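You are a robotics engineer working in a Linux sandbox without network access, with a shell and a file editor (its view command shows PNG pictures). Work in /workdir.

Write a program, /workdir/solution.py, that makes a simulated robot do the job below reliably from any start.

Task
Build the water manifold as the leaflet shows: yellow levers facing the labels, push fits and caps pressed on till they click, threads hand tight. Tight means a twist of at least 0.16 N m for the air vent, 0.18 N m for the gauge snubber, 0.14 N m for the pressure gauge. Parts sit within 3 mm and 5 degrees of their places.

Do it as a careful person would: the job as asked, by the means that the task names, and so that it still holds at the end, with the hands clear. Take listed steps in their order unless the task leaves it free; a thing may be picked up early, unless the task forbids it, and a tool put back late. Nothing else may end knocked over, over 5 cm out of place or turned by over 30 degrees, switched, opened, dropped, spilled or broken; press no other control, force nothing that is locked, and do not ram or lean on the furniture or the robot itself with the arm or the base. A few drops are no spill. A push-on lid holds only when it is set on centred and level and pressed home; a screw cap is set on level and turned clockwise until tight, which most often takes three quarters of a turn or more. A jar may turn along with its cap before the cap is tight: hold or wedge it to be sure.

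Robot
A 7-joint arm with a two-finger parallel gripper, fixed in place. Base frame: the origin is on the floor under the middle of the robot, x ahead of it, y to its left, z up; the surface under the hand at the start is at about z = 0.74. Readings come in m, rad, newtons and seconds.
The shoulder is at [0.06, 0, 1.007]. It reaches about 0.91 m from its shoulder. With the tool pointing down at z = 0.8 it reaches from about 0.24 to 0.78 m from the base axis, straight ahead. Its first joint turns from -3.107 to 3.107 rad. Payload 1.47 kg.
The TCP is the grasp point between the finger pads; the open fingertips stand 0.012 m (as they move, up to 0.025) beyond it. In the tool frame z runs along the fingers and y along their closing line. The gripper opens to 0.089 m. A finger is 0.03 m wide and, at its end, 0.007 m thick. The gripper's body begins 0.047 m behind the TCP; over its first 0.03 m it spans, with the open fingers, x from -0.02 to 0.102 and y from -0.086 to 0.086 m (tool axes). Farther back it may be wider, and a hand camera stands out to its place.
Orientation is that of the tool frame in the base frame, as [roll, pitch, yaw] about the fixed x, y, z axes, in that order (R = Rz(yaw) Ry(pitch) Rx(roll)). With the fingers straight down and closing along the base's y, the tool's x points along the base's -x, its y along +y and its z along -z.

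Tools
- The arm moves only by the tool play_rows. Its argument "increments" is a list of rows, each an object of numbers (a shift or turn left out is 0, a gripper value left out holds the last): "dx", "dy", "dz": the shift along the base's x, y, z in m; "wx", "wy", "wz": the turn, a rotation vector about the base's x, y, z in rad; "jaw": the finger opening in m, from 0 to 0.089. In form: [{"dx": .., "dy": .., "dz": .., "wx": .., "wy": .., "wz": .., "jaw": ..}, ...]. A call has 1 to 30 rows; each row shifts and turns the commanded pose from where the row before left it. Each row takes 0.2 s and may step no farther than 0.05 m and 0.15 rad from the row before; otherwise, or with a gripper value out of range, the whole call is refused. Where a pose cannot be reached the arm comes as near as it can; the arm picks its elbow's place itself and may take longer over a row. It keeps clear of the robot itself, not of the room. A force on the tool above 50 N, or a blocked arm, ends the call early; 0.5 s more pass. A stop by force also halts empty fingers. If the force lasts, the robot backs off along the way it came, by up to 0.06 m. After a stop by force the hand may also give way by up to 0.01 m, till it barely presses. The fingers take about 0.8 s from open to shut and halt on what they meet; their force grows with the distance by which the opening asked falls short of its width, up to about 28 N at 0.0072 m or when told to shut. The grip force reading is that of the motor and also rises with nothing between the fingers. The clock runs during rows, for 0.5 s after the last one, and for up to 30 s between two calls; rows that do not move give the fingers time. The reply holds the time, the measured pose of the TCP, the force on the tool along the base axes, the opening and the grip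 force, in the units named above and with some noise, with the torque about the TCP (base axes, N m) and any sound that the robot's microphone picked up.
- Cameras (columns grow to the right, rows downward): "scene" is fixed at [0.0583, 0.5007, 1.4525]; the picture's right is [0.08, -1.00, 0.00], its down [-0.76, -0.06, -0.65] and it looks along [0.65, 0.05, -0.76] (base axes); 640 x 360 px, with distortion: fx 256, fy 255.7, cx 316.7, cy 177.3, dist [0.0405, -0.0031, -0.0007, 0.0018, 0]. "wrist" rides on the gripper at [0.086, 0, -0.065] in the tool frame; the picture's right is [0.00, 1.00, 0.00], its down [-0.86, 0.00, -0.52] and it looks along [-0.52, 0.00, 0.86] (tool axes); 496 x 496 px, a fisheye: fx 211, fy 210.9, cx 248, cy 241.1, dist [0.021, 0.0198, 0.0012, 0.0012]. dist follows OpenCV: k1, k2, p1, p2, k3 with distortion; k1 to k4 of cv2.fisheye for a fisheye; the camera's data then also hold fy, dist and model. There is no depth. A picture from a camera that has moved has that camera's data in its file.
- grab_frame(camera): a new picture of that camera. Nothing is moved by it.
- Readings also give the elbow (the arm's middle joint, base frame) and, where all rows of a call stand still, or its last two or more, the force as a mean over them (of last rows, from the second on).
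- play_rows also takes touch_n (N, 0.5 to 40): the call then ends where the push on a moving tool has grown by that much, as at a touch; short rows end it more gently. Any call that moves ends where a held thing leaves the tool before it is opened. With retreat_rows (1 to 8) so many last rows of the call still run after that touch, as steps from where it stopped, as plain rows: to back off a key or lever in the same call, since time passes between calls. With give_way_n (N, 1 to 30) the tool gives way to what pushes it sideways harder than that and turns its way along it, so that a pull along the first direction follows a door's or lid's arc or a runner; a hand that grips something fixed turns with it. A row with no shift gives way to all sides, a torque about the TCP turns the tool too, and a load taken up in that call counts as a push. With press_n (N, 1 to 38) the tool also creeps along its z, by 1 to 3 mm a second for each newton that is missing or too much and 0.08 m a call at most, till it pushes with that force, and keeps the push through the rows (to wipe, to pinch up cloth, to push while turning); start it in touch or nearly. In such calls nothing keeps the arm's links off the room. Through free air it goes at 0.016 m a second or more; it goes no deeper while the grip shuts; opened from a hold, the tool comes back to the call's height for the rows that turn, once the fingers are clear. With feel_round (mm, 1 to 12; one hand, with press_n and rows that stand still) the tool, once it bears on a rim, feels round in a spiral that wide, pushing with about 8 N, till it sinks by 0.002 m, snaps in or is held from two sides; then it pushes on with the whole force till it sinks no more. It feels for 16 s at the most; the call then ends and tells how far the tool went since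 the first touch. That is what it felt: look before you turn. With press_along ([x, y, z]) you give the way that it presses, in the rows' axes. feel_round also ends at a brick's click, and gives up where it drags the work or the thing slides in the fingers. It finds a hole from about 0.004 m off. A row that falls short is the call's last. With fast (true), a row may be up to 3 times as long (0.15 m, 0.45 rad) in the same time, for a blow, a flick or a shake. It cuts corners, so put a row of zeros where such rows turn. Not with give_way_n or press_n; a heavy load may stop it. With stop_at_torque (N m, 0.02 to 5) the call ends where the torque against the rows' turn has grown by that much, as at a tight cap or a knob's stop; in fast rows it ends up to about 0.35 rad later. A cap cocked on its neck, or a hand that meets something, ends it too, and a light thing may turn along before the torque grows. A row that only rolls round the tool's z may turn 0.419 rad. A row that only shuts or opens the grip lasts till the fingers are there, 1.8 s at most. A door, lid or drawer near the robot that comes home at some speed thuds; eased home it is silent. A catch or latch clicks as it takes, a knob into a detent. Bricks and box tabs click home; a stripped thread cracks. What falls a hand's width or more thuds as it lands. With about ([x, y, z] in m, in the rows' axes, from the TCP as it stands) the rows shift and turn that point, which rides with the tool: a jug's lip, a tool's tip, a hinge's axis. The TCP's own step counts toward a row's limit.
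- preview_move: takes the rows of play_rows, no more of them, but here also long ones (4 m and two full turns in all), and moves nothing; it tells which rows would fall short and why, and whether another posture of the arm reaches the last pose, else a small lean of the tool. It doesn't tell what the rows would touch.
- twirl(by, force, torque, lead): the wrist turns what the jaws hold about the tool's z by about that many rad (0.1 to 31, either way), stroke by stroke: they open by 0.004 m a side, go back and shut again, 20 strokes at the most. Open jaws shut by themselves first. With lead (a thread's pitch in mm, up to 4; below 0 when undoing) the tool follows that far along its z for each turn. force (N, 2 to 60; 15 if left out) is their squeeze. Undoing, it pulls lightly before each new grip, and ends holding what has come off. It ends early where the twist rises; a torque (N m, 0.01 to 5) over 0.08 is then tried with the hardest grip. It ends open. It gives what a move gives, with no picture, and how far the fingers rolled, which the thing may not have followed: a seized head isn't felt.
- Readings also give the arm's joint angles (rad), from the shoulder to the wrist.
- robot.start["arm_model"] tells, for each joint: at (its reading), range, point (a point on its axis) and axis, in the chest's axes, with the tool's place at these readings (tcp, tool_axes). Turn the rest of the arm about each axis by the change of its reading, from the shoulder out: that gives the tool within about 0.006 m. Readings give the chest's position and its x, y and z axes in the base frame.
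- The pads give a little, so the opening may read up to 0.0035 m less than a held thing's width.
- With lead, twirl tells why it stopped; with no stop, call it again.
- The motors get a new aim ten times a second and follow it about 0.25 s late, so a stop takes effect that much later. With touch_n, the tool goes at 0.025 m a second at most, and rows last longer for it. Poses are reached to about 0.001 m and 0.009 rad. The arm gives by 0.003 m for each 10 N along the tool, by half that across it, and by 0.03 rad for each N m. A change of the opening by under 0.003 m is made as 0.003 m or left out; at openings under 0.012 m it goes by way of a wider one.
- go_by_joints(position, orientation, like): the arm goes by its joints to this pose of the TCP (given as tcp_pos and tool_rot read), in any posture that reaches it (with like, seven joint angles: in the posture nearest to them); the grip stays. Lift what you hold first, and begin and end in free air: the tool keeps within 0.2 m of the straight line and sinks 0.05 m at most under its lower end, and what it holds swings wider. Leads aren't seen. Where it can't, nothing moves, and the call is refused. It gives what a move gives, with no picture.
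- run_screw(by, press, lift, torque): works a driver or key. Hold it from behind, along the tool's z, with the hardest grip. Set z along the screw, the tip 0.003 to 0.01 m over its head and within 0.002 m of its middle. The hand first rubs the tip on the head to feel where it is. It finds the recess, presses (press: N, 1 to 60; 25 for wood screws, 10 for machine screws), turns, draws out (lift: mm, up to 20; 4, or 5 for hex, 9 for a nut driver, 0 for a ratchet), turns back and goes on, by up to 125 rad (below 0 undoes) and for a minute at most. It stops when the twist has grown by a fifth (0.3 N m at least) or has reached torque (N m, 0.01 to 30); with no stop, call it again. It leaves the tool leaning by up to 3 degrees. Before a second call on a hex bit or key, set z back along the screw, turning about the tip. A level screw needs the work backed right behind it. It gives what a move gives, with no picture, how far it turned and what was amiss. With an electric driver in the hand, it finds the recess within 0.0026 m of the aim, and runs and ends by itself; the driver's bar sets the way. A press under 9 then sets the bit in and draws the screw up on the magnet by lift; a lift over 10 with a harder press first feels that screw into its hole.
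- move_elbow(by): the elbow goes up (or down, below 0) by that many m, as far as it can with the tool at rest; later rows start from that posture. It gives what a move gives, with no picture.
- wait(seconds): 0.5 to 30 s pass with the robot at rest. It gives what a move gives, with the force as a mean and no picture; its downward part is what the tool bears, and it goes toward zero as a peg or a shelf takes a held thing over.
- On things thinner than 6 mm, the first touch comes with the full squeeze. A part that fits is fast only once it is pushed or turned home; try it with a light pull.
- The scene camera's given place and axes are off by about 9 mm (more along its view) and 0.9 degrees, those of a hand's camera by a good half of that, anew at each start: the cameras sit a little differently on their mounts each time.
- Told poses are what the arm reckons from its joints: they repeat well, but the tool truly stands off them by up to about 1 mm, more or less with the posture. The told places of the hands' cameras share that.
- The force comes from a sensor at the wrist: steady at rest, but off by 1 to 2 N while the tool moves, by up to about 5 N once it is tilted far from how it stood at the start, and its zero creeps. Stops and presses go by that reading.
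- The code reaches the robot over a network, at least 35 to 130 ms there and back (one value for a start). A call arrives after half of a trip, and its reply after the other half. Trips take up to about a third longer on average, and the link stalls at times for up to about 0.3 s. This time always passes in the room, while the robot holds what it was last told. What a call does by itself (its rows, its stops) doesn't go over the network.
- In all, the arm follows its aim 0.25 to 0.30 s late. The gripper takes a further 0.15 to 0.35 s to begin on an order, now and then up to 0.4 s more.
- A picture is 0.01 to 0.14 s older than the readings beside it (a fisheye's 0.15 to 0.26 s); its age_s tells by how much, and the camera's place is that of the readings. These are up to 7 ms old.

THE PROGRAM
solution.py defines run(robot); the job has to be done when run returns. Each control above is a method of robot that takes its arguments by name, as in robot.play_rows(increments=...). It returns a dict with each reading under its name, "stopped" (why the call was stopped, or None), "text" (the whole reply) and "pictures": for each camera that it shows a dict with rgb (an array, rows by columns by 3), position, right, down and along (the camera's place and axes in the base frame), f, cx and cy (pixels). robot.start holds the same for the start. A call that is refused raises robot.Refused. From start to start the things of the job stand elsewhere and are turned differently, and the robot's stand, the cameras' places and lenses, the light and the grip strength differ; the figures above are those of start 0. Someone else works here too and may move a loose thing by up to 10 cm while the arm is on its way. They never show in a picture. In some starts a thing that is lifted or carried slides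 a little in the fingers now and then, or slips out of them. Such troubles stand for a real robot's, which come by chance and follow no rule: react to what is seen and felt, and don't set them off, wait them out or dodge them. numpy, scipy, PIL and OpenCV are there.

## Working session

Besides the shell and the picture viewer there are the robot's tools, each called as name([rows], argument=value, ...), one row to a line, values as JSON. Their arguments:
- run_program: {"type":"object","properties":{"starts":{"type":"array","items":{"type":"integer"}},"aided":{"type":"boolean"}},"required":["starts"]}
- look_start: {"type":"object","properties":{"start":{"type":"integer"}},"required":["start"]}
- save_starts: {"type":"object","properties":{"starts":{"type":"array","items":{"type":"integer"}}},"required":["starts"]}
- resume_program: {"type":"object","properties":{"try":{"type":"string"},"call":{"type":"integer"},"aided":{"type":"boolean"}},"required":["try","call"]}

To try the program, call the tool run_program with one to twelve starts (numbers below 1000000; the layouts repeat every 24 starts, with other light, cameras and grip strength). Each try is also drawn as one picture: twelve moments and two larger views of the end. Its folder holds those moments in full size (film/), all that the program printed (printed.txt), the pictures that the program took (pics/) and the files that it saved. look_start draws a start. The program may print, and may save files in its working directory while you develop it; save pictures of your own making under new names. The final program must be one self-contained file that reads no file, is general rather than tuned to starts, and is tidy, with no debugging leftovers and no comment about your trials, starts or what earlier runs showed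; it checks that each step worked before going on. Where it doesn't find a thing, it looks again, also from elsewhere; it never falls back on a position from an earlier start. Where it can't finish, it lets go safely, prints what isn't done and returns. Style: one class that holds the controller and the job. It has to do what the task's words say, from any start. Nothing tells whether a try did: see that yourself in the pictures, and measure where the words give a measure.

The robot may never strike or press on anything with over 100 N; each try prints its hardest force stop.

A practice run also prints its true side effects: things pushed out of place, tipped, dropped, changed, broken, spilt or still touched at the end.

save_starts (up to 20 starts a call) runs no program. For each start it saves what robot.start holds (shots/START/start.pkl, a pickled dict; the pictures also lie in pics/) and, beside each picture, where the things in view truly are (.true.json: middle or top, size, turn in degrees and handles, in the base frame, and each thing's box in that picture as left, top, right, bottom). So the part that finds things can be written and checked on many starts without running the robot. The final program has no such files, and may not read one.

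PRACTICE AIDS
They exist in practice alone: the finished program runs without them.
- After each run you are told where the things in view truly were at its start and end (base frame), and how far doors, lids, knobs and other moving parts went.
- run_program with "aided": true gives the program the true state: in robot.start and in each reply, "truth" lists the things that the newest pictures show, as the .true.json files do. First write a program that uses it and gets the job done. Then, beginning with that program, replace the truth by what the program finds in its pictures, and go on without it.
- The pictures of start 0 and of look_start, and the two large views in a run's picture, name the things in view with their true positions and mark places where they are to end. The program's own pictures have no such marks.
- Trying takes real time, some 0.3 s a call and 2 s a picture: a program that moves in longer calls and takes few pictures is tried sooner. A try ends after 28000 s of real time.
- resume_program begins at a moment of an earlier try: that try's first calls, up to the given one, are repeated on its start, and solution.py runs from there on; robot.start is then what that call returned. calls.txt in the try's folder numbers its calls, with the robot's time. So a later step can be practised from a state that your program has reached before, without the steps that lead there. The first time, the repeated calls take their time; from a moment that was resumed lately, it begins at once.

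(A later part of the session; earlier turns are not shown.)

```bash
cd /workdir && wc -l src/*.py && cat build.sh && ls
```

```text
   176 src/a_head.py
    88 src/b_geom.py
   161 src/c_shapes.py
    81 src/c_tool.py
    21 src/d_class.py
   212 src/e_move.py
   188 src/f_see.py
   160 src/g_parts.py
   149 src/g_stray.py
   156 src/h_plan.py
    88 src/h_stray.py
   363 src/i_job.py
  1843 total
cd /workdir; cat src/*.py > solution.py; [ "$1" = final ] || cat devlog.py >> solution.py; python3 -m py_compile solution.py; wc -l solution.py
__pycache__
ba.py
ba2.py
base.py
base2.py
build.sh
cal
cam.py
data.py
dev.py
devdrop.py
devlog.py
devslip.py
devwrist.py
e1.py
e2.py
e3.py
e4.py
e5.py
e6.py
e7.py
ed.py
fit.py
fit1.py
leaf.npz
meas.py
mock.py
mock2.py
o1.txt
o2.txt
obs.py
pics
rl.py
runs
seeds.py
shots
showlog.py
solution.py
src
src_020
src_021
src_024
src_pre025
st.py
start0
t1.py
t10.py
t11.py
t12.py
t13.py
t14.py
t15.py
t16.py
t17.py
t18.py
t19.py
t2.py
t20.py
t21.py
t22.py
t23.py
t24.py
t25.py
t26.py
t27.py
t28.py
t29.py
t3.py
t30.py
t31.py
t32.py
t33.py
t34.py
t35.py
t36.py
t37.py
t38.py
t39.py
t4.py
t40.py
t41.py
t42.py
t43.py
t44.py
t45.py
t46.py
t47.py
t48.py
t49.py
t5.py
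t50.py
t51.py
t52.py
t6.py
t60.py
t61.py
t62.py
t63.py
t64.py
t7.py
t8.py
t9.py
tr.py
tv.py
tw.py
v
x0.npy
```

```bash
cd /workdir && cat src/a_head.py src/b_geom.py src/c_shapes.py src/c_tool.py src/d_class.py src/e_move.py
```

```text
"""Builds the water manifold of the leaflet with a seven-joint arm and a wrist camera."""

import contextlib
import functools
import itertools
from types import SimpleNamespace as Record

import cv2
import numpy as np
from scipy.optimize import least_squares
from scipy.spatial.transform import Rotation

MM = 0.001
DEG = np.pi / 180
UP = np.array([0.0, 0.0, 1.0])
BENCH_HEIGHT = 0.74
WIDE = 0.089
CAMERA = np.array([0.086, 0.0, -0.065])

# The manifold's frame: x from the hot end to the cold end, y away from the labels, z up from the bench.
BENCH = (-0.40, 0.40, -0.38, 0.26)
CELL = 3 * MM
LEVEL = 6 * MM
LEAFLET_LEAN = 30 * DEG
PLATE = (0.2, 0.038)
HOT_PORT, COLD_PORT = -0.165, 0.165
STUBS = -0.103 + 0.05 * np.arange(5)
CLAMPS = ((-0.135, (0.8, 0.3)), (-0.076, (0.8, 0.3)), (0.0205, (-0.6, 0.8)), (0.128, (-0.6, 0.8)))

# Round shapes are stacks of drums: radius, lower and upper height. Boxes are two opposite corners.
STUB = MM * np.array([(10.2, 50, 57.5), (7.9, 57.5, 76.5)])
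PORT = MM * np.array([(11.4, 50, 58), (7.9, 58, 68.5)])
LEVER = MM * np.array([(-5.5, -22.5, 23), (5.5, -18.5, 58)])
BAR = MM * np.array([(-124, -16, 0), (124, 16, 14)])
BAR_HOLES = 0.05 * np.arange(-2, 3)
LABEL = MM * np.array([(x, -16, z) for x in range(-18, 19, 4) for z in (2, 5, 8, 11, 13)])

# Tints are log brightness, red against green and blue against green, each compared with the bench's wood.
BRASS, STEEL, WHITE = (-0.2, 0.01, -0.23), (0.0, -0.09, 0.16), (0.65, -0.17, 0.27)
GREY, BORE, HOLE = (-0.4, -0.17, 0.29), (-1.3, 0.12, -0.18), (-0.8, -0.1, 0.15)
RED, BLUE = (-0.7, 0.8, 0.03), (-0.6, -0.37, 0.72)
ORANGE, YELLOW = (0.0, 0.46, -0.38), (-0.1, 0.02, -0.8)
BLACK, PEARL, RUST = (-0.9, -0.1, 0.22), (0.2, -0.09, 0.18), (-0.3, 0.46, -0.3)
TINT_SPREAD = np.array([0.65, 0.16, 0.2], np.float32)
SURE = 0.08


# The hand's leans in degrees, each with what it costs when ways to do a step are compared.
LEANS = ((25, 0.0), (12, 1.5), (0, 2.5), (38, 3.0))


def make_grip(width, height, lean, cost, ahead=0, centre=(0, 0), flat=False):
    """A way to hold a part, from millimetres and degrees.

    height is where the fingers end above its foot; ahead is how far it sits toward the pads' front edge;
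    centre is the middle of the grip in its own frame; a flat grip closes along the part's y only.
    """
    return Record(width=MM * width, least=MM * width, height=MM * height, lean=DEG * lean, cost=cost, ahead=MM * ahead,
                  centre=MM * np.array([*centre, 0]), flat=flat, pinch=False)


def round_grips(width, *heights):
    return [make_grip(width, height, lean, cost + 1.2 * k + ahead / 2, ahead)
            for k, height in enumerate(heights) for lean, cost in LEANS
            for ahead in (0, 8) if not ahead or (k == 0 and lean < 20)]


def make_kind(count, drums, rim, tints, grips, foot=0):
    """A kind of part, from millimetres.

    rim is the radius and height of its plainest circle; tints are the rings seen from above, by inner radius,
    outer radius, height and tint; foot is its height in its rack.
    """
    drums = MM * np.array(drums, float).reshape(-1, 3)
    return Record(count=count, drums=drums, rim=MM * np.array(rim), foot=MM * foot,
                  width=grips[0].width, height=max(drums[:, 2], default=BAR[1, 2]),
                  tints=[(MM * inner, MM * outer, MM * level, tint) for inner, outer, level, tint in tints],
                  grips=sorted(grips, key=lambda grip: grip.cost))


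RISER = [(7.9, 0, 72.5), (8.8, 72.5, 79.5), (7.9, 79.5, 85), (7.3, 85, 100), (5.5, 100, 102)]
OVER_LEVER = [make_grip(36, 34, lean, cost + 12, centre=(0, -4.5), flat=True) for lean, cost in LEANS]
UNDER_RISER = [make_grip(27, 34, 45, 8, ahead=8), make_grip(27, 30, 52, 9, ahead=8)]
ALONG_BAR = [make_grip(32, 3, 0, abs(x) / 30, centre=(x, 0), flat=True) for x in (0, 35, -35, 70, -70, 90, -90, 105, -105)]
KINDS = {
    "gauge snubber": make_kind(1, [(14.4, 0, 24), (7.8, 24, 35.5)], (14.3, 25),
                               [(10, 13, 25, STEEL), (0, 6, 36.4, BRASS)], round_grips(28.6, 4, 11)),
    "pressure gauge": make_kind(1, [(12, 0, 19), (24.5, 19, 33), (23.3, 33, 36)], (24, 38),
                                [(4, 19, 38, WHITE)], round_grips(50, 12, 22)),
    "air vent": make_kind(1, [(12, 0, 18), (18.5, 18, 51.5), (4.5, 51.5, 62.5)], (18.5, 52),
                          [(7, 16, 52, BRASS)], round_grips(37, 25, 35)),
    "vent cap": make_kind(1, [(8.5, 0, 12.5)], (8.3, 13), [(0, 6, 13, ORANGE)], round_grips(16.6, 3)),
    "valve": make_kind(5, [(13.4, 0, 58.7)], (8, 59),
                       [(9.5, 12.5, 60, WHITE), (0, 6, 60, BORE)], round_grips(27, 34, 43) + OVER_LEVER + UNDER_RISER),
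    "red riser": make_kind(2, RISER, (7.5, 102),
                           [(0, 5, 102, BRASS), (0, 4, 44, RED)], round_grips(17, 50, 68), 8),
    "blue riser": make_kind(3, RISER, (7.5, 102),
                            [(0, 5, 102, BRASS), (0, 4, 44, BLUE)], round_grips(17, 50, 68), 8),
    "label bar": make_kind(1, [], (10, 14), [(11.5, 13.5, 14, WHITE), (0, 7, 14, HOLE)], ALONG_BAR),
    "test cap": make_kind(5, [(12.2, 0, 19)], (12.5, 21), [(0, 10, 21, GREY)], round_grips(25, 4, 9)),
}

# The bands of the round parts' skins, from the foot up: radius and height at either edge in millimetres, and tint.
RISER_TIP = [(8.8, 73.5, 8.8, 78.5, BLACK), (7.3, 87, 7.3, 99, BRASS), (4, 102, 0, 102, BRASS)]
SKINS = {
    "gauge snubber": [(0, 0, 5, 0, BORE), (14.4, 2, 14.4, 22, STEEL), (13, 24, 10, 24, STEEL),
                      (7.8, 27, 7.8, 34, BRASS), (6, 36, 0, 36, BRASS)],
    "pressure gauge": [(0, 0, 5, 0, BORE), (9, 0, 11, 0, BRASS), (12, 2, 12, 16, BRASS), (15, 19, 23, 19, BLACK),
                       (24.5, 21, 24.5, 31, BLACK), (19, 38, 4, 38, WHITE)],
    "air vent": [(0, 0, 5, 0, BORE), (12, 2, 12, 15, BRASS), (18.5, 20, 18.5, 50, BRASS), (16, 52, 7, 52, BRASS)],
    "vent cap": [(6, 0, 7.5, 0, RUST), (8.5, 2, 8.5, 11, RUST), (6, 13, 0, 13, ORANGE)],
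    "valve": [(0, 0, 6, 0, BORE), (9.5, 0, 12, 0, BLACK), (13.2, 0.5, 13.2, 1.5, BLACK), (13.2, 6, 13.2, 52, BRASS),
              (13.4, 57, 13.4, 58.5, PEARL), (12.5, 60, 9.5, 60, WHITE), (6, 60, 0, 60, BORE)],
    "red riser": [(0, 0, 4, 0, BORE), (7.9, 3, 7.9, 35, RED), (7.9, 38, 7.9, 70, RED), *RISER_TIP],
    "blue riser": [(0, 0, 4, 0, BORE), (7.9, 3, 7.9, 35, BLUE), (7.9, 38, 7.9, 70, BLUE), *RISER_TIP],
    "test cap": [(9, 0, 11, 0, BLACK), (12.2, 2, 12.2, 18, BLACK), (10, 21, 0, 21, GREY)],
}

# How a round part may come to rest, sort by sort: its tilt in degrees and its height over the bench in millimetres.
REST_POSES = [[(0, 0)], [(180, 0)], [(90, 0)], [(0, 13), (180, 13), (90, 13), (0, 31), (180, 31), (90, 31)],
              [(tilt, 0) for tilt in (25, 45, 60, 75, 105, 120, 135, 155)]]


def make_seat(name, along, entry, home, twist=0.0):
    """Where a part goes: the heights of its foot on entering and when home, and the twist that a thread needs."""
    return Record(name=name, along=along, entry=MM * entry, home=MM * home, twist=twist)


# The leaflet's steps, in order.
SEATS = [
    make_seat("gauge snubber", COLD_PORT, 68.5, 58, 0.18),
    make_seat("pressure gauge", COLD_PORT, 94.5, 84, 0.14),
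    make_seat("air vent", HOT_PORT, 68.5, 59, 0.16),
    make_seat("vent cap", HOT_PORT, 122, 113),
    *(make_seat("valve", along, 76.5, 58) for along in STUBS),
    *(make_seat("red riser", along, 118, 98) for along in STUBS[:2]),
    *(make_seat("blue riser", along, 118, 98) for along in STUBS[2:]),
    make_seat("label bar", STUBS[2], 200, 118),
    *(make_seat("test cap", along, 200, 184.5) for along in STUBS),
]

# The survey's views: the camera's place in the manifold's frame, and the hand's heading and lean in degrees.
SURVEY = [(-0.25, 0.05, 0.27, 30, 34), (-0.13, 0.04, 0.25, -25, 26), (-0.03, 0.0, 0.24, 30, 15),
          (0.09, 0.03, 0.25, -30, 38), (0.21, 0.02, 0.26, 0, 26), (0.27, -0.12, 0.26, -50, 15),
          (0.24, -0.26, 0.25, -60, 32), (0.12, -0.15, 0.25, 0, 8), (0.09, -0.26, 0.25, 60, 30),
          (0.0, -0.12, 0.25, 45, 10), (-0.05, -0.26, 0.25, -60, 32), (-0.13, -0.09, 0.26, -20, 8),
          (-0.17, -0.26, 0.26, 45, 20), (-0.29, -0.22, 0.26, 45, 32), (-0.26, -0.07, 0.26, 0, 10)]

HEADINGS = np.arange(0, 360, 7.5) * DEG
SLACK = 10 * MM
MILD_LEAN = 39 * DEG
TIGHT = 2.0
PUSH = 33.0
SPARE_TWIST = 0.18
THREAD_LEAD = 1.6 * MM
MOST_TURNS = 5.5
ATTEMPTS = 6
MOST_MOVES = 12
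RACK_TOP = 31 * MM

# For a part in any pose: the hand's leans, the places of its middle in the tool frame, and the most that a way may cost.
PINCH_LEANS = DEG * np.array([-37, -30, -23, -12, 0, 12, 25, 38, 53, 60, 67])
PINCH_PLACES = MM * np.array([(x, 0, z) for x in range(-50, 51, 2) for z in range(-20, 61, 2)])
MOST_COST = 30
ROLLS = (-11, 11, -22, 22)
CAP_TILT = 30
BENT = 0.4

# A part has entered once it is this far below the rim. The spots that it tries, ahead and aside, the likeliest first.
BITE = 3.2 * MM
PROBES = sorted(((1.7 * MM * (ahead + aside % 2 / 2), 1.5 * MM * aside) for ahead in range(-5, 6) for aside in range(-2, 3)),
                key=lambda spot: np.hypot(spot[0], 1.8 * spot[1]))[:25]


class Trouble(Exception):
    """A step can't be done as planned."""


def turn(angle):
    """The rotation about the vertical."""
    c, s = np.cos(angle), np.sin(angle)
    return np.array([[c, -s, 0.0], [s, c, 0.0], [0.0, 0.0, 1.0]])


def rotation(vector):
    return Rotation.from_rotvec(vector).as_matrix()


def rotation_vector(matrix):
    return Rotation.from_matrix(matrix).as_rotvec()


def heading_of(matrix):
    """The direction of a frame's x axis, seen from above."""
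    return np.arctan2(matrix[1, 0], matrix[0, 0])


def wrap(angle):
    return (angle + np.pi) % (2 * np.pi) - np.pi


def unit(vectors):
    return vectors / (np.linalg.norm(vectors, axis=-1, keepdims=True) + 1e-12)


def project(view, points):
    """The pixels at which a view shows points of the base frame."""
    x, y, z = np.moveaxis((points - view.eye) @ view.axes.T, -1, 0)
    lens, k = view.lens, view.lens["dist"]
    if lens["model"] == "fisheye":
        r = np.hypot(x, y) + 1e-9
        t = np.arctan2(r, z)
        scale = t * np.polyval([k[3], k[2], k[1], k[0], 1.0], t * t) / r
    else:
        z = np.maximum(z, 0.3 * np.hypot(x, y) + 1e-6)
        scale = np.polyval([k[4], k[1], k[0], 1.0], (x * x + y * y) / z**2) / z
    return np.stack([x * scale * lens["f"] + lens["cx"], y * scale * lens["fy"] + lens["cy"]], -1)


def fisheye_rays(lens, pixels):
    """The directions of pixels in the axes of a fisheye camera."""
    xy = (pixels - [lens["cx"], lens["cy"]]) / [lens["f"], lens["fy"]]
    angles = np.linspace(0.0, 1.5, 600)
    radii = angles * np.polyval([*lens["dist"][3::-1], 1.0], angles**2)
    t = np.interp(np.linalg.norm(xy, axis=-1), radii, angles)[..., None]
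    return np.concatenate([unit(xy) * np.sin(t), np.cos(t)], -1)


def sample(image, pixels):
    """The values of an image at pixels given as rows by columns by 2; zero outside it."""
    return cv2.remap(image, pixels.astype(np.float32), None, cv2.INTER_LINEAR)


def blur(image, sigma):
    return cv2.GaussianBlur(image, (0, 0), sigma)


def tones(rgb):
    """Log brightness, red against green and blue against green."""
    r, g, b = np.moveaxis(np.log(rgb.astype(np.float32) + 10), -1, 0)
    return np.stack([(r + g + b) / 3, r - g, b - g], -1)


def resemblance(tints, tint):
    """How like a tint some tints are, from 0 to 1, allowing for shade."""
    misfit = (tints - np.float32(tint)) / TINT_SPREAD
    misfit[..., 0] = np.maximum(misfit[..., 0], misfit[..., 0] / -1.6)
    return 1 / (1 + (misfit**2).sum(-1))


def median_where(values, valid):
    """The median over the first axis of the valid values."""
    ordered = np.sort(np.where(valid[..., None], values, np.float32(9)), 0)
    count = valid.sum(0)[None, ..., None]
    return sum(np.take_along_axis(ordered, np.maximum(count - k, 0) // 2, 0)[0] for k in (0, 1)) / 2


def edge_tensor(rgb):
    """Per pixel, the products of the x and y slopes of brightness and colour."""
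    r, g, b = np.moveaxis(blur(rgb.astype(np.float32), 0.7), -1, 0)
    grey = (r + g + b) / 3
    dy, dx = np.gradient(np.dstack([grey, 1.5 * (r - g), 1.5 * (b - g)]), axis=(0, 1))
    tensor = np.dstack([(dx * dx).sum(2), 2 * (dx * dy).sum(2), (dy * dy).sum(2)])
    return tensor / (blur(grey, 5)[..., None] + 15) ** 2


def drum_outline(drums, eye, step=1.5 * MM):
    """Points and tangents of the edges that a stack of coaxial drums shows to an eye."""
    toward = np.arctan2(eye[1], eye[0])
    points, tangents = [], []
    for radius, low, high in drums:
        angles = toward + np.linspace(0, 2 * np.pi, int(2 * np.pi * radius / step), endpoint=False)
        ring = np.c_[np.cos(angles), np.sin(angles), 0 * angles]
        for height in (low, high):
            points.append(radius * ring + height * UP)
            tangents.append(np.cross(UP, ring))
        heights = np.arange(low + step / 2, high, step)[:, None]
        for side in (-1, 1):
            angle = toward + side * np.arccos(min(1.0, radius / (np.hypot(*eye[:2]) + 1e-9)))
            points.append(radius * turn(angle)[:, 0] + heights * UP)
            tangents.append(np.ones_like(heights) * UP)
    points, tangents = np.vstack(points), np.vstack(tangents)
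    seen = ~hidden_by_drums(points, eye, drums)
    return points[seen], tangents[seen]


def box_outline(corners, eye, step=1.5 * MM):
    """Points and tangents of the edges that a box shows to an eye."""
    points, tangents = [], []
    for axis, sides in itertools.product(range(3), itertools.product((0, 1), repeat=2)):
        others = np.delete(np.arange(3), axis)
        if any((eye[k] > corners[side, k]) == side for k, side in zip(others, sides)):
            for value in np.arange(corners[0, axis] + step / 2, corners[1, axis], step):
                points.append(np.insert(corners[sides, others], axis, value))
                tangents.append(np.eye(3)[axis])
    return np.array(points), np.array(tangents)


def circle(radius, height, along=0.0, count=32):
    """Points and tangents of a level circle."""
    angles = np.linspace(0, 2 * np.pi, count, endpoint=False)
    ring = np.c_[np.cos(angles), np.sin(angles), 0 * angles]
    return radius * ring + [along, 0, height], np.cross(UP, ring)


def part_outline(part, view, lever=False):
    """The view with the points and tangents of the edges that a part, or a valve's lever, shows in it."""
    kind, eye = KINDS[part.name], (view.eye - part.pos) @ part.rot
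    if lever:
        points, tangents = box_outline(LEVER, eye, 0.7 * MM)
        seen = ~hidden_by_drums(points, eye, kind.drums)
        pieces = [(points[seen], tangents[seen])]
    elif part.name == "label bar":
        pieces = [box_outline(BAR, eye, 4 * MM)] + [circle(*kind.rim, along) for along in BAR_HOLES]
    else:
        pieces = [drum_outline(kind.drums, eye)] + [circle(*kind.rim)] * (part.name == "valve")
    points, tangents = map(np.vstack, zip(*pieces))
    return view, part.pos + points @ part.rot.T, tangents @ part.rot.T
< truncated lines 319-463 >
...t's edges, in its own frame."""
    if name == "label bar":
        return np.array([(x, y, 0) for x in np.linspace(*BAR[:, 0], 21) for y in BAR[:, 1]])
    points = [circle(radius, height, count=16)[0] for radius, low, high in KINDS[name].drums
              for height in np.linspace(low, high, 2 + int((high - low) / 0.02))]
    return np.vstack(points + [list(itertools.product(*LEVER.T))] * (lever and name == "valve"))


def clearance(points, posts, enough=0.02):
    """For each set of points, how near it gets to the posts on coming straight down."""
    room = np.full(len(points), enough)
    posts = posts[((posts[:, :2] + posts[:, 2:3] + enough > points[..., :2].min((0, 1)))
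                   & (posts[:, :2] - posts[:, 2:3] - enough < points[..., :2].max((0, 1)))).all(1)]
    x, y, z = np.float32(np.moveaxis(points[:, np.argsort(points[..., 2].min(0))], -1, 0))
    for post_x, post_y, radius, top in np.float32(posts):
        n = np.searchsorted(z.min(0), top + enough)
        aside = np.sqrt((x[:, :n] - post_x) ** 2 + (y[:, :n] - post_y) ** 2) - radius
        room = np.minimum(room, np.maximum(aside, z[:, :n] - top).min(1, initial=enough))
    return room


def room_cost(room):
    """What it costs to work with so many millimetres of room."""
    return np.where(room < TIGHT, np.inf, 20 / np.clip(room, TIGHT, 10) - 2)


def lift_needed(points, posts, margin=0.018):
    """How far some points have to rise to pass over the posts."""
    near = np.linalg.norm(points[:, None, :2] - posts[:, :2], axis=2) < posts[:, 2] + margin
    return (posts[:, 3] + margin - points[:, 2:])[near].max(initial=-1.0)


def tcp_at(part, grip, rot):
    """Where the TCP is when the hand, turned to rot, has a grip on a part."""
    tip = fingertip(grip.width)
    back = (tip - 12 * MM) * np.sin(grip.lean) + grip.ahead
    height = grip.height + tip * np.cos(grip.lean) + 14.5 * MM * np.sin(grip.lean)
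    return part.pos + part.rot @ grip.centre + rot @ (np.array([-back, 0, height]) @ hand(0.0, grip.lean))


def make_way(part, grip, heading, **goal):
    """A way to move a part: the tool's pose that takes it, and the pose that the part is to get."""
    tool = hand(heading, grip.lean)
    return Record(part=part, grip=grip, tcp=tcp_at(part, grip, tool), tool=tool, **goal)


class Fitter:
    """The controller and the job."""

    def __init__(self, robot):
        self.robot, self.reply = robot, robot.start
        self.pos, self.rot = self.measured()
        self.jaw, self.tare, self.clicked, self.fast = WIDE, np.zeros(3), False, False
        model, chest = robot.start["arm_model"], np.array(robot.start["chest position"])
        self.arm = Record(at=np.array(model["at"]), points=chest + model["point"], axes=unit(np.array(model["axis"])),
                          tcp=chest + model["tcp"], rot=np.transpose(model["tool_axes"]),
                          limits=np.array(model["range"]) + [0.1, -0.1])
        self.arm.limits[3] = 0.68, 3.02
        self.shoulder = self.arm.points[1]
        self.mount = np.zeros(6)
        self.origin, self.yaw = np.array([0.0, 0.0, BENCH_HEIGHT]), 0.0
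        self.wood, self.chart = 0.0, None
        self.fixtures = np.array([[0.0, 0.0, 2.0, BENCH_HEIGHT + 0.11]])
        self.clutter = np.zeros((0, 4))
        self.loose, self.fitted, self.held = [], [], None

    # ---- Moving ----

    def measured(self):
        return np.array(self.reply["tcp_pos"]), Rotation.from_euler("xyz", self.reply["tool_rot"]).as_matrix()

    def load(self):
        """The force on the tool since it was last tared."""
        return np.array(self.reply["ft_force"]) - self.tare

    def note(self, reply):
        self.reply = reply
        self.clicked |= any(line.startswith("heard") and ("snap" in line or "click" in line)
                            for line in reply["text"].splitlines())
        if self.held and self.jaw == 0 and reply["finger_gap"] < self.held.grip.least - 5 * MM:
            name, self.held = self.held.part.name, None
            raise Trouble(f"the {name} isn't between the fingers")

    def play(self, steps, jaw=None, **options):
        """Run through steps, each a pose or a finger gap; return whether a touch or a twist ended them."""
        for first in range(0, len(steps), 30):
            rows, start, (pos, rot) = [], self.pos, (self.pos, self.rot)
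            for step in steps[first:first + 30]:
                if np.isscalar(step):
                    rows.append({"jaw": float(step)})
                    continue
                shift, twist = np.round(step[0] - pos, 4), np.round(rotation_vector(step[1] @ rot.T), 4)
                pos, rot = pos + shift, rotation(twist) @ rot
                rows.append(dict(zip(("dx", "dy", "dz", "wx", "wy", "wz"), map(float, [*shift, *twist]))))
            if jaw is not None and first == 0:
                rows[0]["jaw"] = float(jaw)
            self.reply = self.robot.play_rows(increments=rows, **options)
            self.pos, self.rot, self.jaw = pos, rot, [self.jaw, *(row["jaw"] for row in rows if "jaw" in row)][-1]
            stopped, text = self.reply["stopped"], self.reply["text"]
            if stopped and "row's line" in text:
                way = unit(pos - start)
                self.pos = start + way * (way @ (self.measured()[0] - start))
            elif stopped or "now the measured" in text or "out of reach" in text:
                self.pos, self.rot = self.measured()
            self.note(self.reply)
            if stopped and not options:
                raise Trouble(f"the arm was stopped: {stopped}")
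            if stopped or "out of reach" in text:
                return bool(stopped)
        return False

    def line(self, pos, rot=None, step=0.04):
        """The poses on the straight way from the commanded pose to another."""
        twist = np.zeros(3) if rot is None else rotation_vector(rot @ self.rot.T)
        count = int(max(np.linalg.norm(pos - self.pos) / step, np.linalg.norm(twist) / 0.13)) + 1
        return [(self.pos + share * (pos - self.pos), rotation(share * twist) @ self.rot)
                for share in np.arange(1, count + 1) / count]

    def shift(self, by, **options):
        return self.play(self.line(self.pos + by), **options)

    def settle(self, pos, offset=np.zeros(3)):
        """Bring a point of the tool exactly over a place."""
        for _ in range(4):
            tcp, rot = self.measured()
            error = (pos - tcp - rot @ offset) * [1, 1, 0]
            if np.linalg.norm(error) < 0.55 * MM:
                break
            self.shift(0.7 * error)

    def postures(self, pos, rot):
        """Joint angles with the elbow up for tool poses, and whether each pose is in easy reach."""
        arm, azimuth = self.arm, self.polar(pos)[1]
        angles = np.tile([0, 0.3, 0, 1.5, 0, 1.2, 0], (len(pos), 1))
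        angles[:, 0], angles[:, 6] = azimuth, wrap(azimuth - hand_heading(rot))
        for _ in range(20):
            frame, origin, points, axes = np.eye(3)[None], np.zeros((len(pos), 3)), [], []
            for point, axis, angle in zip(arm.points, arm.axes, (angles - arm.at).T):
                points.append(origin + frame @ point)
                frame = frame @ rotation(np.outer(angle, axis))
                origin = points[-1] - frame @ point
                axes.append(frame @ axis)
            tcp, axes = origin + frame @ arm.tcp, np.array(axes)
            error = np.c_[pos - tcp, 0.3 * rotation_vector(rot @ (frame @ arm.rot).transpose(0, 2, 1))]
            slopes = np.dstack([np.cross(axes, tcp - np.array(points)), 0.3 * axes]).transpose(1, 0, 2)
            slopes[:, 2] = 0
            change = slopes @ np.linalg.solve(slopes.transpose(0, 2, 1) @ slopes + 3e-4 * np.eye(6), error[..., None])
            angles = np.clip(angles + np.clip(change[..., 0], -0.4, 0.4), *arm.limits.T)
        return angles, (np.linalg.norm(error, axis=1) < 0.5 * MM) & (self.polar(pos)[0] > 0.2)

    def in_reach(self, pos, rot, bend=-np.inf):
        """Whether tool poses are in easy reach with the wrist bent at least so far, and those some way above them."""
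        angles, reached = self.postures(np.vstack([pos, pos + 0.07 * UP]), np.vstack([rot, rot]))
        return (reached & (angles[:, 5] > bend)).reshape(2, -1).all(0)

    def polar(self, pos):
        """The distance and direction of places from the shoulder, seen from above."""
        x, y, _ = (pos - self.shoulder).T
        return np.hypot(x, y), np.arctan2(y, x)

    def obstacles(self, *others):
        """The posts of all that stands on the bench, leaving out some parts."""
        parts = [part for part in self.loose + self.fitted if not any(part is other for other in others)]
        return np.vstack([self.fixtures, self.clutter, *map(posts_of, parts)])

    def clear_height(self, pos, rot, jaw):
        """The lowest height of the TCP at which the hand, and what it holds, passes over everything."""
        if self.held:
            width = self.held.grip.width
            points = np.vstack([hand_points(width, width),
                                self.held.offset + part_points(self.held.part.name) @ self.held.twist.T])
        else:
            points = hand_points(jaw, jaw)
        points = pos + points @ rot.T
        return pos[2] + max(lift_needed(points, self.obstacles()), self.origin[2] + 0.072 - points[:, 2].min())

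    def route(self, pos, rot, jaw, hub=None):
        """Poses that rise, swing over the obstacles and come down at a goal, if need be by way of a hub's radius."""
        def describe(pos, rot):
            radius, azimuth = self.polar(pos)
            heading = hand_heading(rot)
            return np.r_[radius, azimuth, wrap(heading - azimuth), rotation_vector(turn(-heading) @ rot @ hand(0.0, 0.0).T)]

        def pose(radius, azimuth, heading, *tilt):
            return (self.shoulder + radius * turn(azimuth)[:, 0],
                    turn(azimuth + heading) @ rotation(np.array(tilt)) @ hand(0.0, 0.0))

        stops = [describe(self.pos, self.rot), describe(pos, rot)]
        if abs(stops[0][2]) > 2.5 and stops[0][2] * self.reply["joint angles"][6] > 0:
            stops[0][2] -= np.copysign(2 * np.pi, stops[0][2])
        mild = [np.r_[stop[:3], stop[3:] * min(1.0, MILD_LEAN / (np.linalg.norm(stop[3:]) + 1e-9))] for stop in stops]
        if np.linalg.norm(stops[1] - stops[0]) < 0.5:
            mild = stops
        stops[1:1] = [mild[0], *(np.r_[hub, stop[1:]] for stop in mild if hub), mild[1]]
        poses = [pose(*stops[0])]
        for start, end in itertools.pairwise(stops):
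            change = end - start
            count = np.ceil(max(np.hypot(change[0], change[1] * max(start[0], end[0])) / 0.036,
                                np.linalg.norm([change[1] + change[2], *change[3:]]) / 0.135))
            poses += [pose(*(start + change * k / count)) for k in np.arange(count) + 1]
        needed = np.array([self.clear_height(*pose, jaw) for pose in poses])
        needed = np.max([needed, np.r_[needed[1:], pos[2]], np.r_[self.pos[2], needed[:-1]]], 0)
        heights = np.minimum(np.maximum.accumulate(needed), np.maximum.accumulate(needed[::-1])[::-1])
        order = np.arange(len(poses))
        heights = (heights - 0.03 * abs(order[:, None] - order)).max(1)

        def upright(pos, rot, start, end):
            return [(np.r_[pos[:2], z], rot) for z in np.linspace(start, end, int(abs(end - start) / 0.04) + 2)[1:]]

        return (upright(self.pos, self.rot, self.pos[2], heights[0])
                + [(np.r_[place[:2], z], way) for (place, way), z in zip(poses, heights)]
                + [(np.r_[pos[:2], heights[-1]], rot)] + upright(pos, rot, heights[-1], pos[2]))

    def travel(self, pos, rot, jaw=None):
        """Go to a pose over all obstacles; the fingers take a new gap once they are up."""
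        for attempt in range(3):
            if attempt or abs(self.reply["joint angles"][2]) > (1.6 if self.held else 1.15):
                self.straighten()
            for hub in (None, 0.5):
                poses = self.route(pos, rot, self.jaw if jaw is None else max(jaw, self.jaw), hub)
                reached = self.postures(*map(np.array, zip(*poses)))[1]
                if reached[np.argmax(reached):].all():
                    break
            if jaw is not None and jaw != self.jaw:
                risen = next((k for k, (a, b) in enumerate(itertools.pairwise(poses)) if b[0][2] < a[0][2] + 1e-6), -1)
                if poses[risen][0][2] > self.pos[2] + 2 * MM:
                    self.play(poses[:risen + 1])
                    if np.linalg.norm(self.pos - poses[risen][0]) > 4 * MM:
                        continue
                poses = poses[risen + 1:]
            self.play(poses, jaw)
            for allowed in (2 * MM, 2 * MM, 4 * MM):
                tcp, tool = self.measured()
                miss = max(np.linalg.norm(tcp - pos), 0.14 * np.linalg.norm(rotation_vector(tool @ rot.T)))
                if miss < allowed:
                    return
                self.pos, self.rot = tcp, tool
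                if miss < 0.015:
                    self.play(self.line(pos, rot))
        raise Trouble("the arm doesn't get to its goal")

    def approach(self, pos, rot, jaw=None):
        """Travel to a pose; where the hand leans steeply, stop above it first and bring the elbow up."""
        if rot[2, 2] < -np.cos(MILD_LEAN):
            return self.travel(pos, rot, jaw)
        self.travel(pos + 0.05 * UP, rot, jaw)
        with contextlib.suppress(self.robot.Refused):
            self.note(self.robot.move_elbow(by=0.2))
        self.play(self.line(pos, rot))

    def straighten(self):
        """Rise high above the bench, and bring the arm back to its elbow-up posture."""
        azimuth = self.polar(self.pos)[1]
        for radius in (0.45, 0.55, 0.38):
            pos, rot = self.shoulder + radius * turn(azimuth)[:, 0] + 0.07 * UP, hand(azimuth, 0.0)
            self.play(self.route(pos, rot, self.jaw))
            if self.pos[2] < pos[2] - 0.03:
                self.play(self.route(np.r_[pos[:2], self.clear_height(pos, rot, self.jaw)], rot, self.jaw))
                continue
            with contextlib.suppress(self.robot.Refused):
                self.note(self.robot.go_by_joints(
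                    position=pos.tolist(), orientation=Rotation.from_matrix(rot).as_euler("xyz").tolist(),
                    like=self.postures(pos[None], rot[None])[0][0].tolist()))
                self.pos, self.rot = self.measured()
                return

    def ease(self):
        """Take the load off the tool."""
        self.play(self.line(*self.measured()))
        for _ in range(4):
            if np.linalg.norm(self.load()) < 4:
                break
            self.shift(MM * self.load() * [0.15, 0.15, 0.5])

    def let_go(self):
        width, self.held = self.reply["finger_gap"], None
        self.play([min(WIDE, width + SLACK)])
```

```bash
cd /workdir && sed -n 55,161p src/c_shapes.py; sed -n 1,45p src/c_tool.py
```

```text
def skin_seen(part, eye):
    """Per band of a round part's skin, the points that an eye sees and the band's tint."""
    eye, ring = (eye - part.pos) @ part.rot, circle(1.0, 0.0, count=16)[0]
    for *edges, tint in SKINS[part.name]:
        start, end = MM * np.reshape(edges, (2, 2))
        radii, heights = np.linspace(start, end, 2 + int(np.linalg.norm(end - start) / (6 * MM))).T[..., None, None]
        points, (outward, upward) = radii * ring + heights * UP, unit(end - start)
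        points = points[((upward * ring - outward * UP) * unit(eye - points)).sum(2) > 0.35]
        yield part.pos + points[~hidden_by_drums(points, eye, KINDS[part.name].drums)] @ part.rot.T, tint


def middle_of(part):
    return part.pos + part.rot[:, 2] * KINDS[part.name].height / 2


def lowest(part):
    return part.pos[2] + (part_points(part.name, False) @ part.rot[2]).min()


def resting(name, place, rot):
    """A part turned to rot, with its middle over a place and its lowest point level with that."""
    part = Record(name=name, pos=place - rot[:, 2] * KINDS[name].height / 2, rot=rot)
    part.pos[2] += place[2] - lowest(part)
    return part


def flipped(part):
    """A round part turned end for end in its place."""
    return Record(name=part.name, pos=2 * middle_of(part) - part.pos, rot=part.rot * [1, -1, -1])


def hidden_by_drums(points, eye, drums):
    sight = points[:, None] + unit(eye - points)[:, None] * np.geomspace(0.8 * MM, 0.08, 16)[:, None]
    radius, height = np.hypot(sight[..., :1], sight[..., 1:2]), sight[..., 2:]
    return ((radius < drums[:, 0] - 0.2 * MM) & (height > drums[:, 1] - 1e-5) & (height < drums[:, 2])).any((1, 2))


def fit_outline(sights, moves, levels=3):
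    """Search the mix of small moves that best lays an outline on the edges in some views.

    sights holds (view, points, tangents); moves(points) gives the points' greatest shift by each move.
    Returns the share of each move, and by how much the edges there run along the outline rather than across.
    """
    def strength(trials, turned=False):
        total = 0.0
        for view, pixels, slopes, (x, y) in prepared:
            weights = np.float32([x * x, x * y, y * y] if turned else [y * y, -x * y, x * x])
            tensor = sample(view.edges, pixels + np.tensordot(trials, slopes, 1))
            slope = np.sqrt(np.maximum(np.einsum("tpk,kp->tp", tensor, weights), 0))
            total = total + (slope / (slope + 0.15)).sum(1)
        return total / sum(len(pixels) for _, pixels, _, _ in prepared)

    prepared, span, best = [], 1.0, np.zeros(len(moves(np.zeros((1, 3)))))
    for view, points, tangents in sights:
        pixels = project(view, points)
        clear = sample(view.mask, pixels[None])[0] > 0.99 if len(points) else []
        if np.any(clear):
            points, tangents, pixels = points[clear], tangents[clear], pixels[clear]
            slopes = [(project(view, points + 0.1 * move) - pixels) / 0.1 for move in moves(points)]
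            prepared.append((view, pixels, np.array(slopes), unit(project(view, points + 1e-5 * tangents) - pixels).T))
    if not prepared:
        return best, 0.0
    count = {1: 25, 2: 17, 3: 11}.get(len(best), 7)
    for _ in range(levels):
        trials = best + span * np.array(list(itertools.product(np.linspace(-1, 1, count), repeat=len(best))))
        best, span = trials[strength(trials).argmax()], span * 2.5 / (count - 1)
    return best, float((strength(best[None]) - strength(best[None], turned=True))[0])


def peak_offset(surface):
    """Where a correlation surface peaks, from its middle; None if it has no clear peak."""
    _, top, _, (x, y) = cv2.minMaxLoc(surface)
    if top < 0.8 or min(x, y) == 0 or max(x, y) == len(surface) - 1:
        return None
    w = surface[y - 1:y + 2, x - 1:x + 2]
    mixed = (w[2, 2] + w[0, 0] - w[0, 2] - w[2, 0]) / 4
    bend = -np.array([[w[1, 2] + w[1, 0] - 2 * top, mixed], [mixed, w[2, 1] + w[0, 1] - 2 * top]])
    if np.linalg.eigvalsh(bend)[0] < 0.02:
        return None
    return np.linalg.solve(bend, [(w[1, 2] - w[1, 0]) / 2, (w[2, 1] - w[0, 1]) / 2]) + [x, y] - len(surface) // 2


def posts_of(part):
    """A part as an obstacle: upright posts, each by x, y, radius and the height of its top."""
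    kind, slope = KINDS[part.name], np.hypot(*part.rot[:2, 2])
    if part.name == "label bar":
        posts = [(x, y, BAR[1, 2], 9 * MM) for x in np.linspace(-0.117, 0.117, 25) for y in (-8 * MM, 8 * MM)]
    else:
        posts = []
        for radius, low, high in kind.drums:
            inset = min(0.6 * radius * slope, (high - low) / 2)
            heights = np.linspace(low + inset, high - inset, 2 + int(slope * (high - low) / radius * 2))
            posts += [(0, 0, height, radius) for height in (heights if part.rot[2, 2] < 0.99 else [high])]
    if part.name == "valve":
        heights = np.linspace(LEVER[1, 2], LEVER[0, 2], 1 + int(8 * slope))
        posts += [(x, -20.5 * MM, height, 2.5 * MM) for height in heights for x in (-3.5 * MM, 0, 3.5 * MM)]
    posts = np.array(posts)
    x, y, top = (part.pos + posts[:, :3] @ part.rot.T).T
    return np.c_[x, y, posts[:, 3], top + slope * posts[:, 3]]


def gap_between(first, second):
    """The least level distance between two sets of posts."""
    distances = np.linalg.norm(first[:, None, :2] - second[:, :2], axis=2)
    return (distances - first[:, 2:3] - second[:, 2]).min()


def hand(heading, lean):
    """The tool's rotation: the camera's side faces the heading, and the fingers lean that way."""
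    return rotation(np.multiply.outer(heading, UP)) @ rotation([0, -lean, 0]) @ np.diag([1.0, -1.0, -1.0])


def hand_heading(rot):
    return np.arctan2(rot[..., 0, 1], -rot[..., 1, 1])


def fingertip(gap):
    """How far the fingers reach beyond the TCP."""
    return MM * np.interp(gap / MM, [0, 25, 40, 60, 89], [24.5, 25.4, 24.3, 21.2, 12.3])


@functools.cache
def hand_points(narrow, wide):
    """Points on the hand's underside and flanks, in the tool frame, as the fingers move between two gaps."""
    inner, outer, tip = narrow / 2 / MM, wide / 2 / MM, fingertip(narrow) / MM
    links = 50 + 0.8 * outer
    boxes = [(-15, 15, inner, outer + 7, tip - 18, tip, 5), (-15, 15, inner, outer + 13, -15, tip - 18, 6),
             (-15, 15, outer + 13, outer + 22, -25, -15, 8), (-12, 12, outer + 22, (outer + 22 + links) / 2, -45, -34, 9),
             (-10, 10, 50, links, -75, -45, 10), (-20, 28, 0, 50, -80, -46, 12), (-31, 35, 0, 50, -130, -80, 16),
             (-53, -31, 0, 16, -115, -80, 12), (35, 68, 0, 7, -115, -85, 12), (68, 108, 0, 18, -95, -55, 12),
             (-42, 42, 0, 42, -260, -130, 21)]
    points = []
    for *limits, step in boxes:
        x, y, z = np.meshgrid(*(np.linspace(low, high, int(np.ceil((high - low) / step)) + 1)
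                                for low, high in zip(limits[::2], limits[1::2])))
        shell = (z == z.max()) | (x == x.min()) | (x == x.max())
        points += [np.c_[x[shell], side * y[shell], z[shell]] for side in (-1, 1)]
    return MM * np.vstack(points)


@functools.cache
def part_points(name, lever=True):
    """Points round a part's edges, in its own frame."""
    if name == "label bar":
        return np.array([(x, y, 0) for x in np.linspace(*BAR[:, 0], 21) for y in BAR[:, 1]])
    points = [circle(radius, height, count=16)[0] for radius, low, high in KINDS[name].drums
              for height in np.linspace(low, high, 2 + int((high - low) / 0.02))]
    return np.vstack(points + [list(itertools.product(*LEVER.T))] * (lever and name == "valve"))
```

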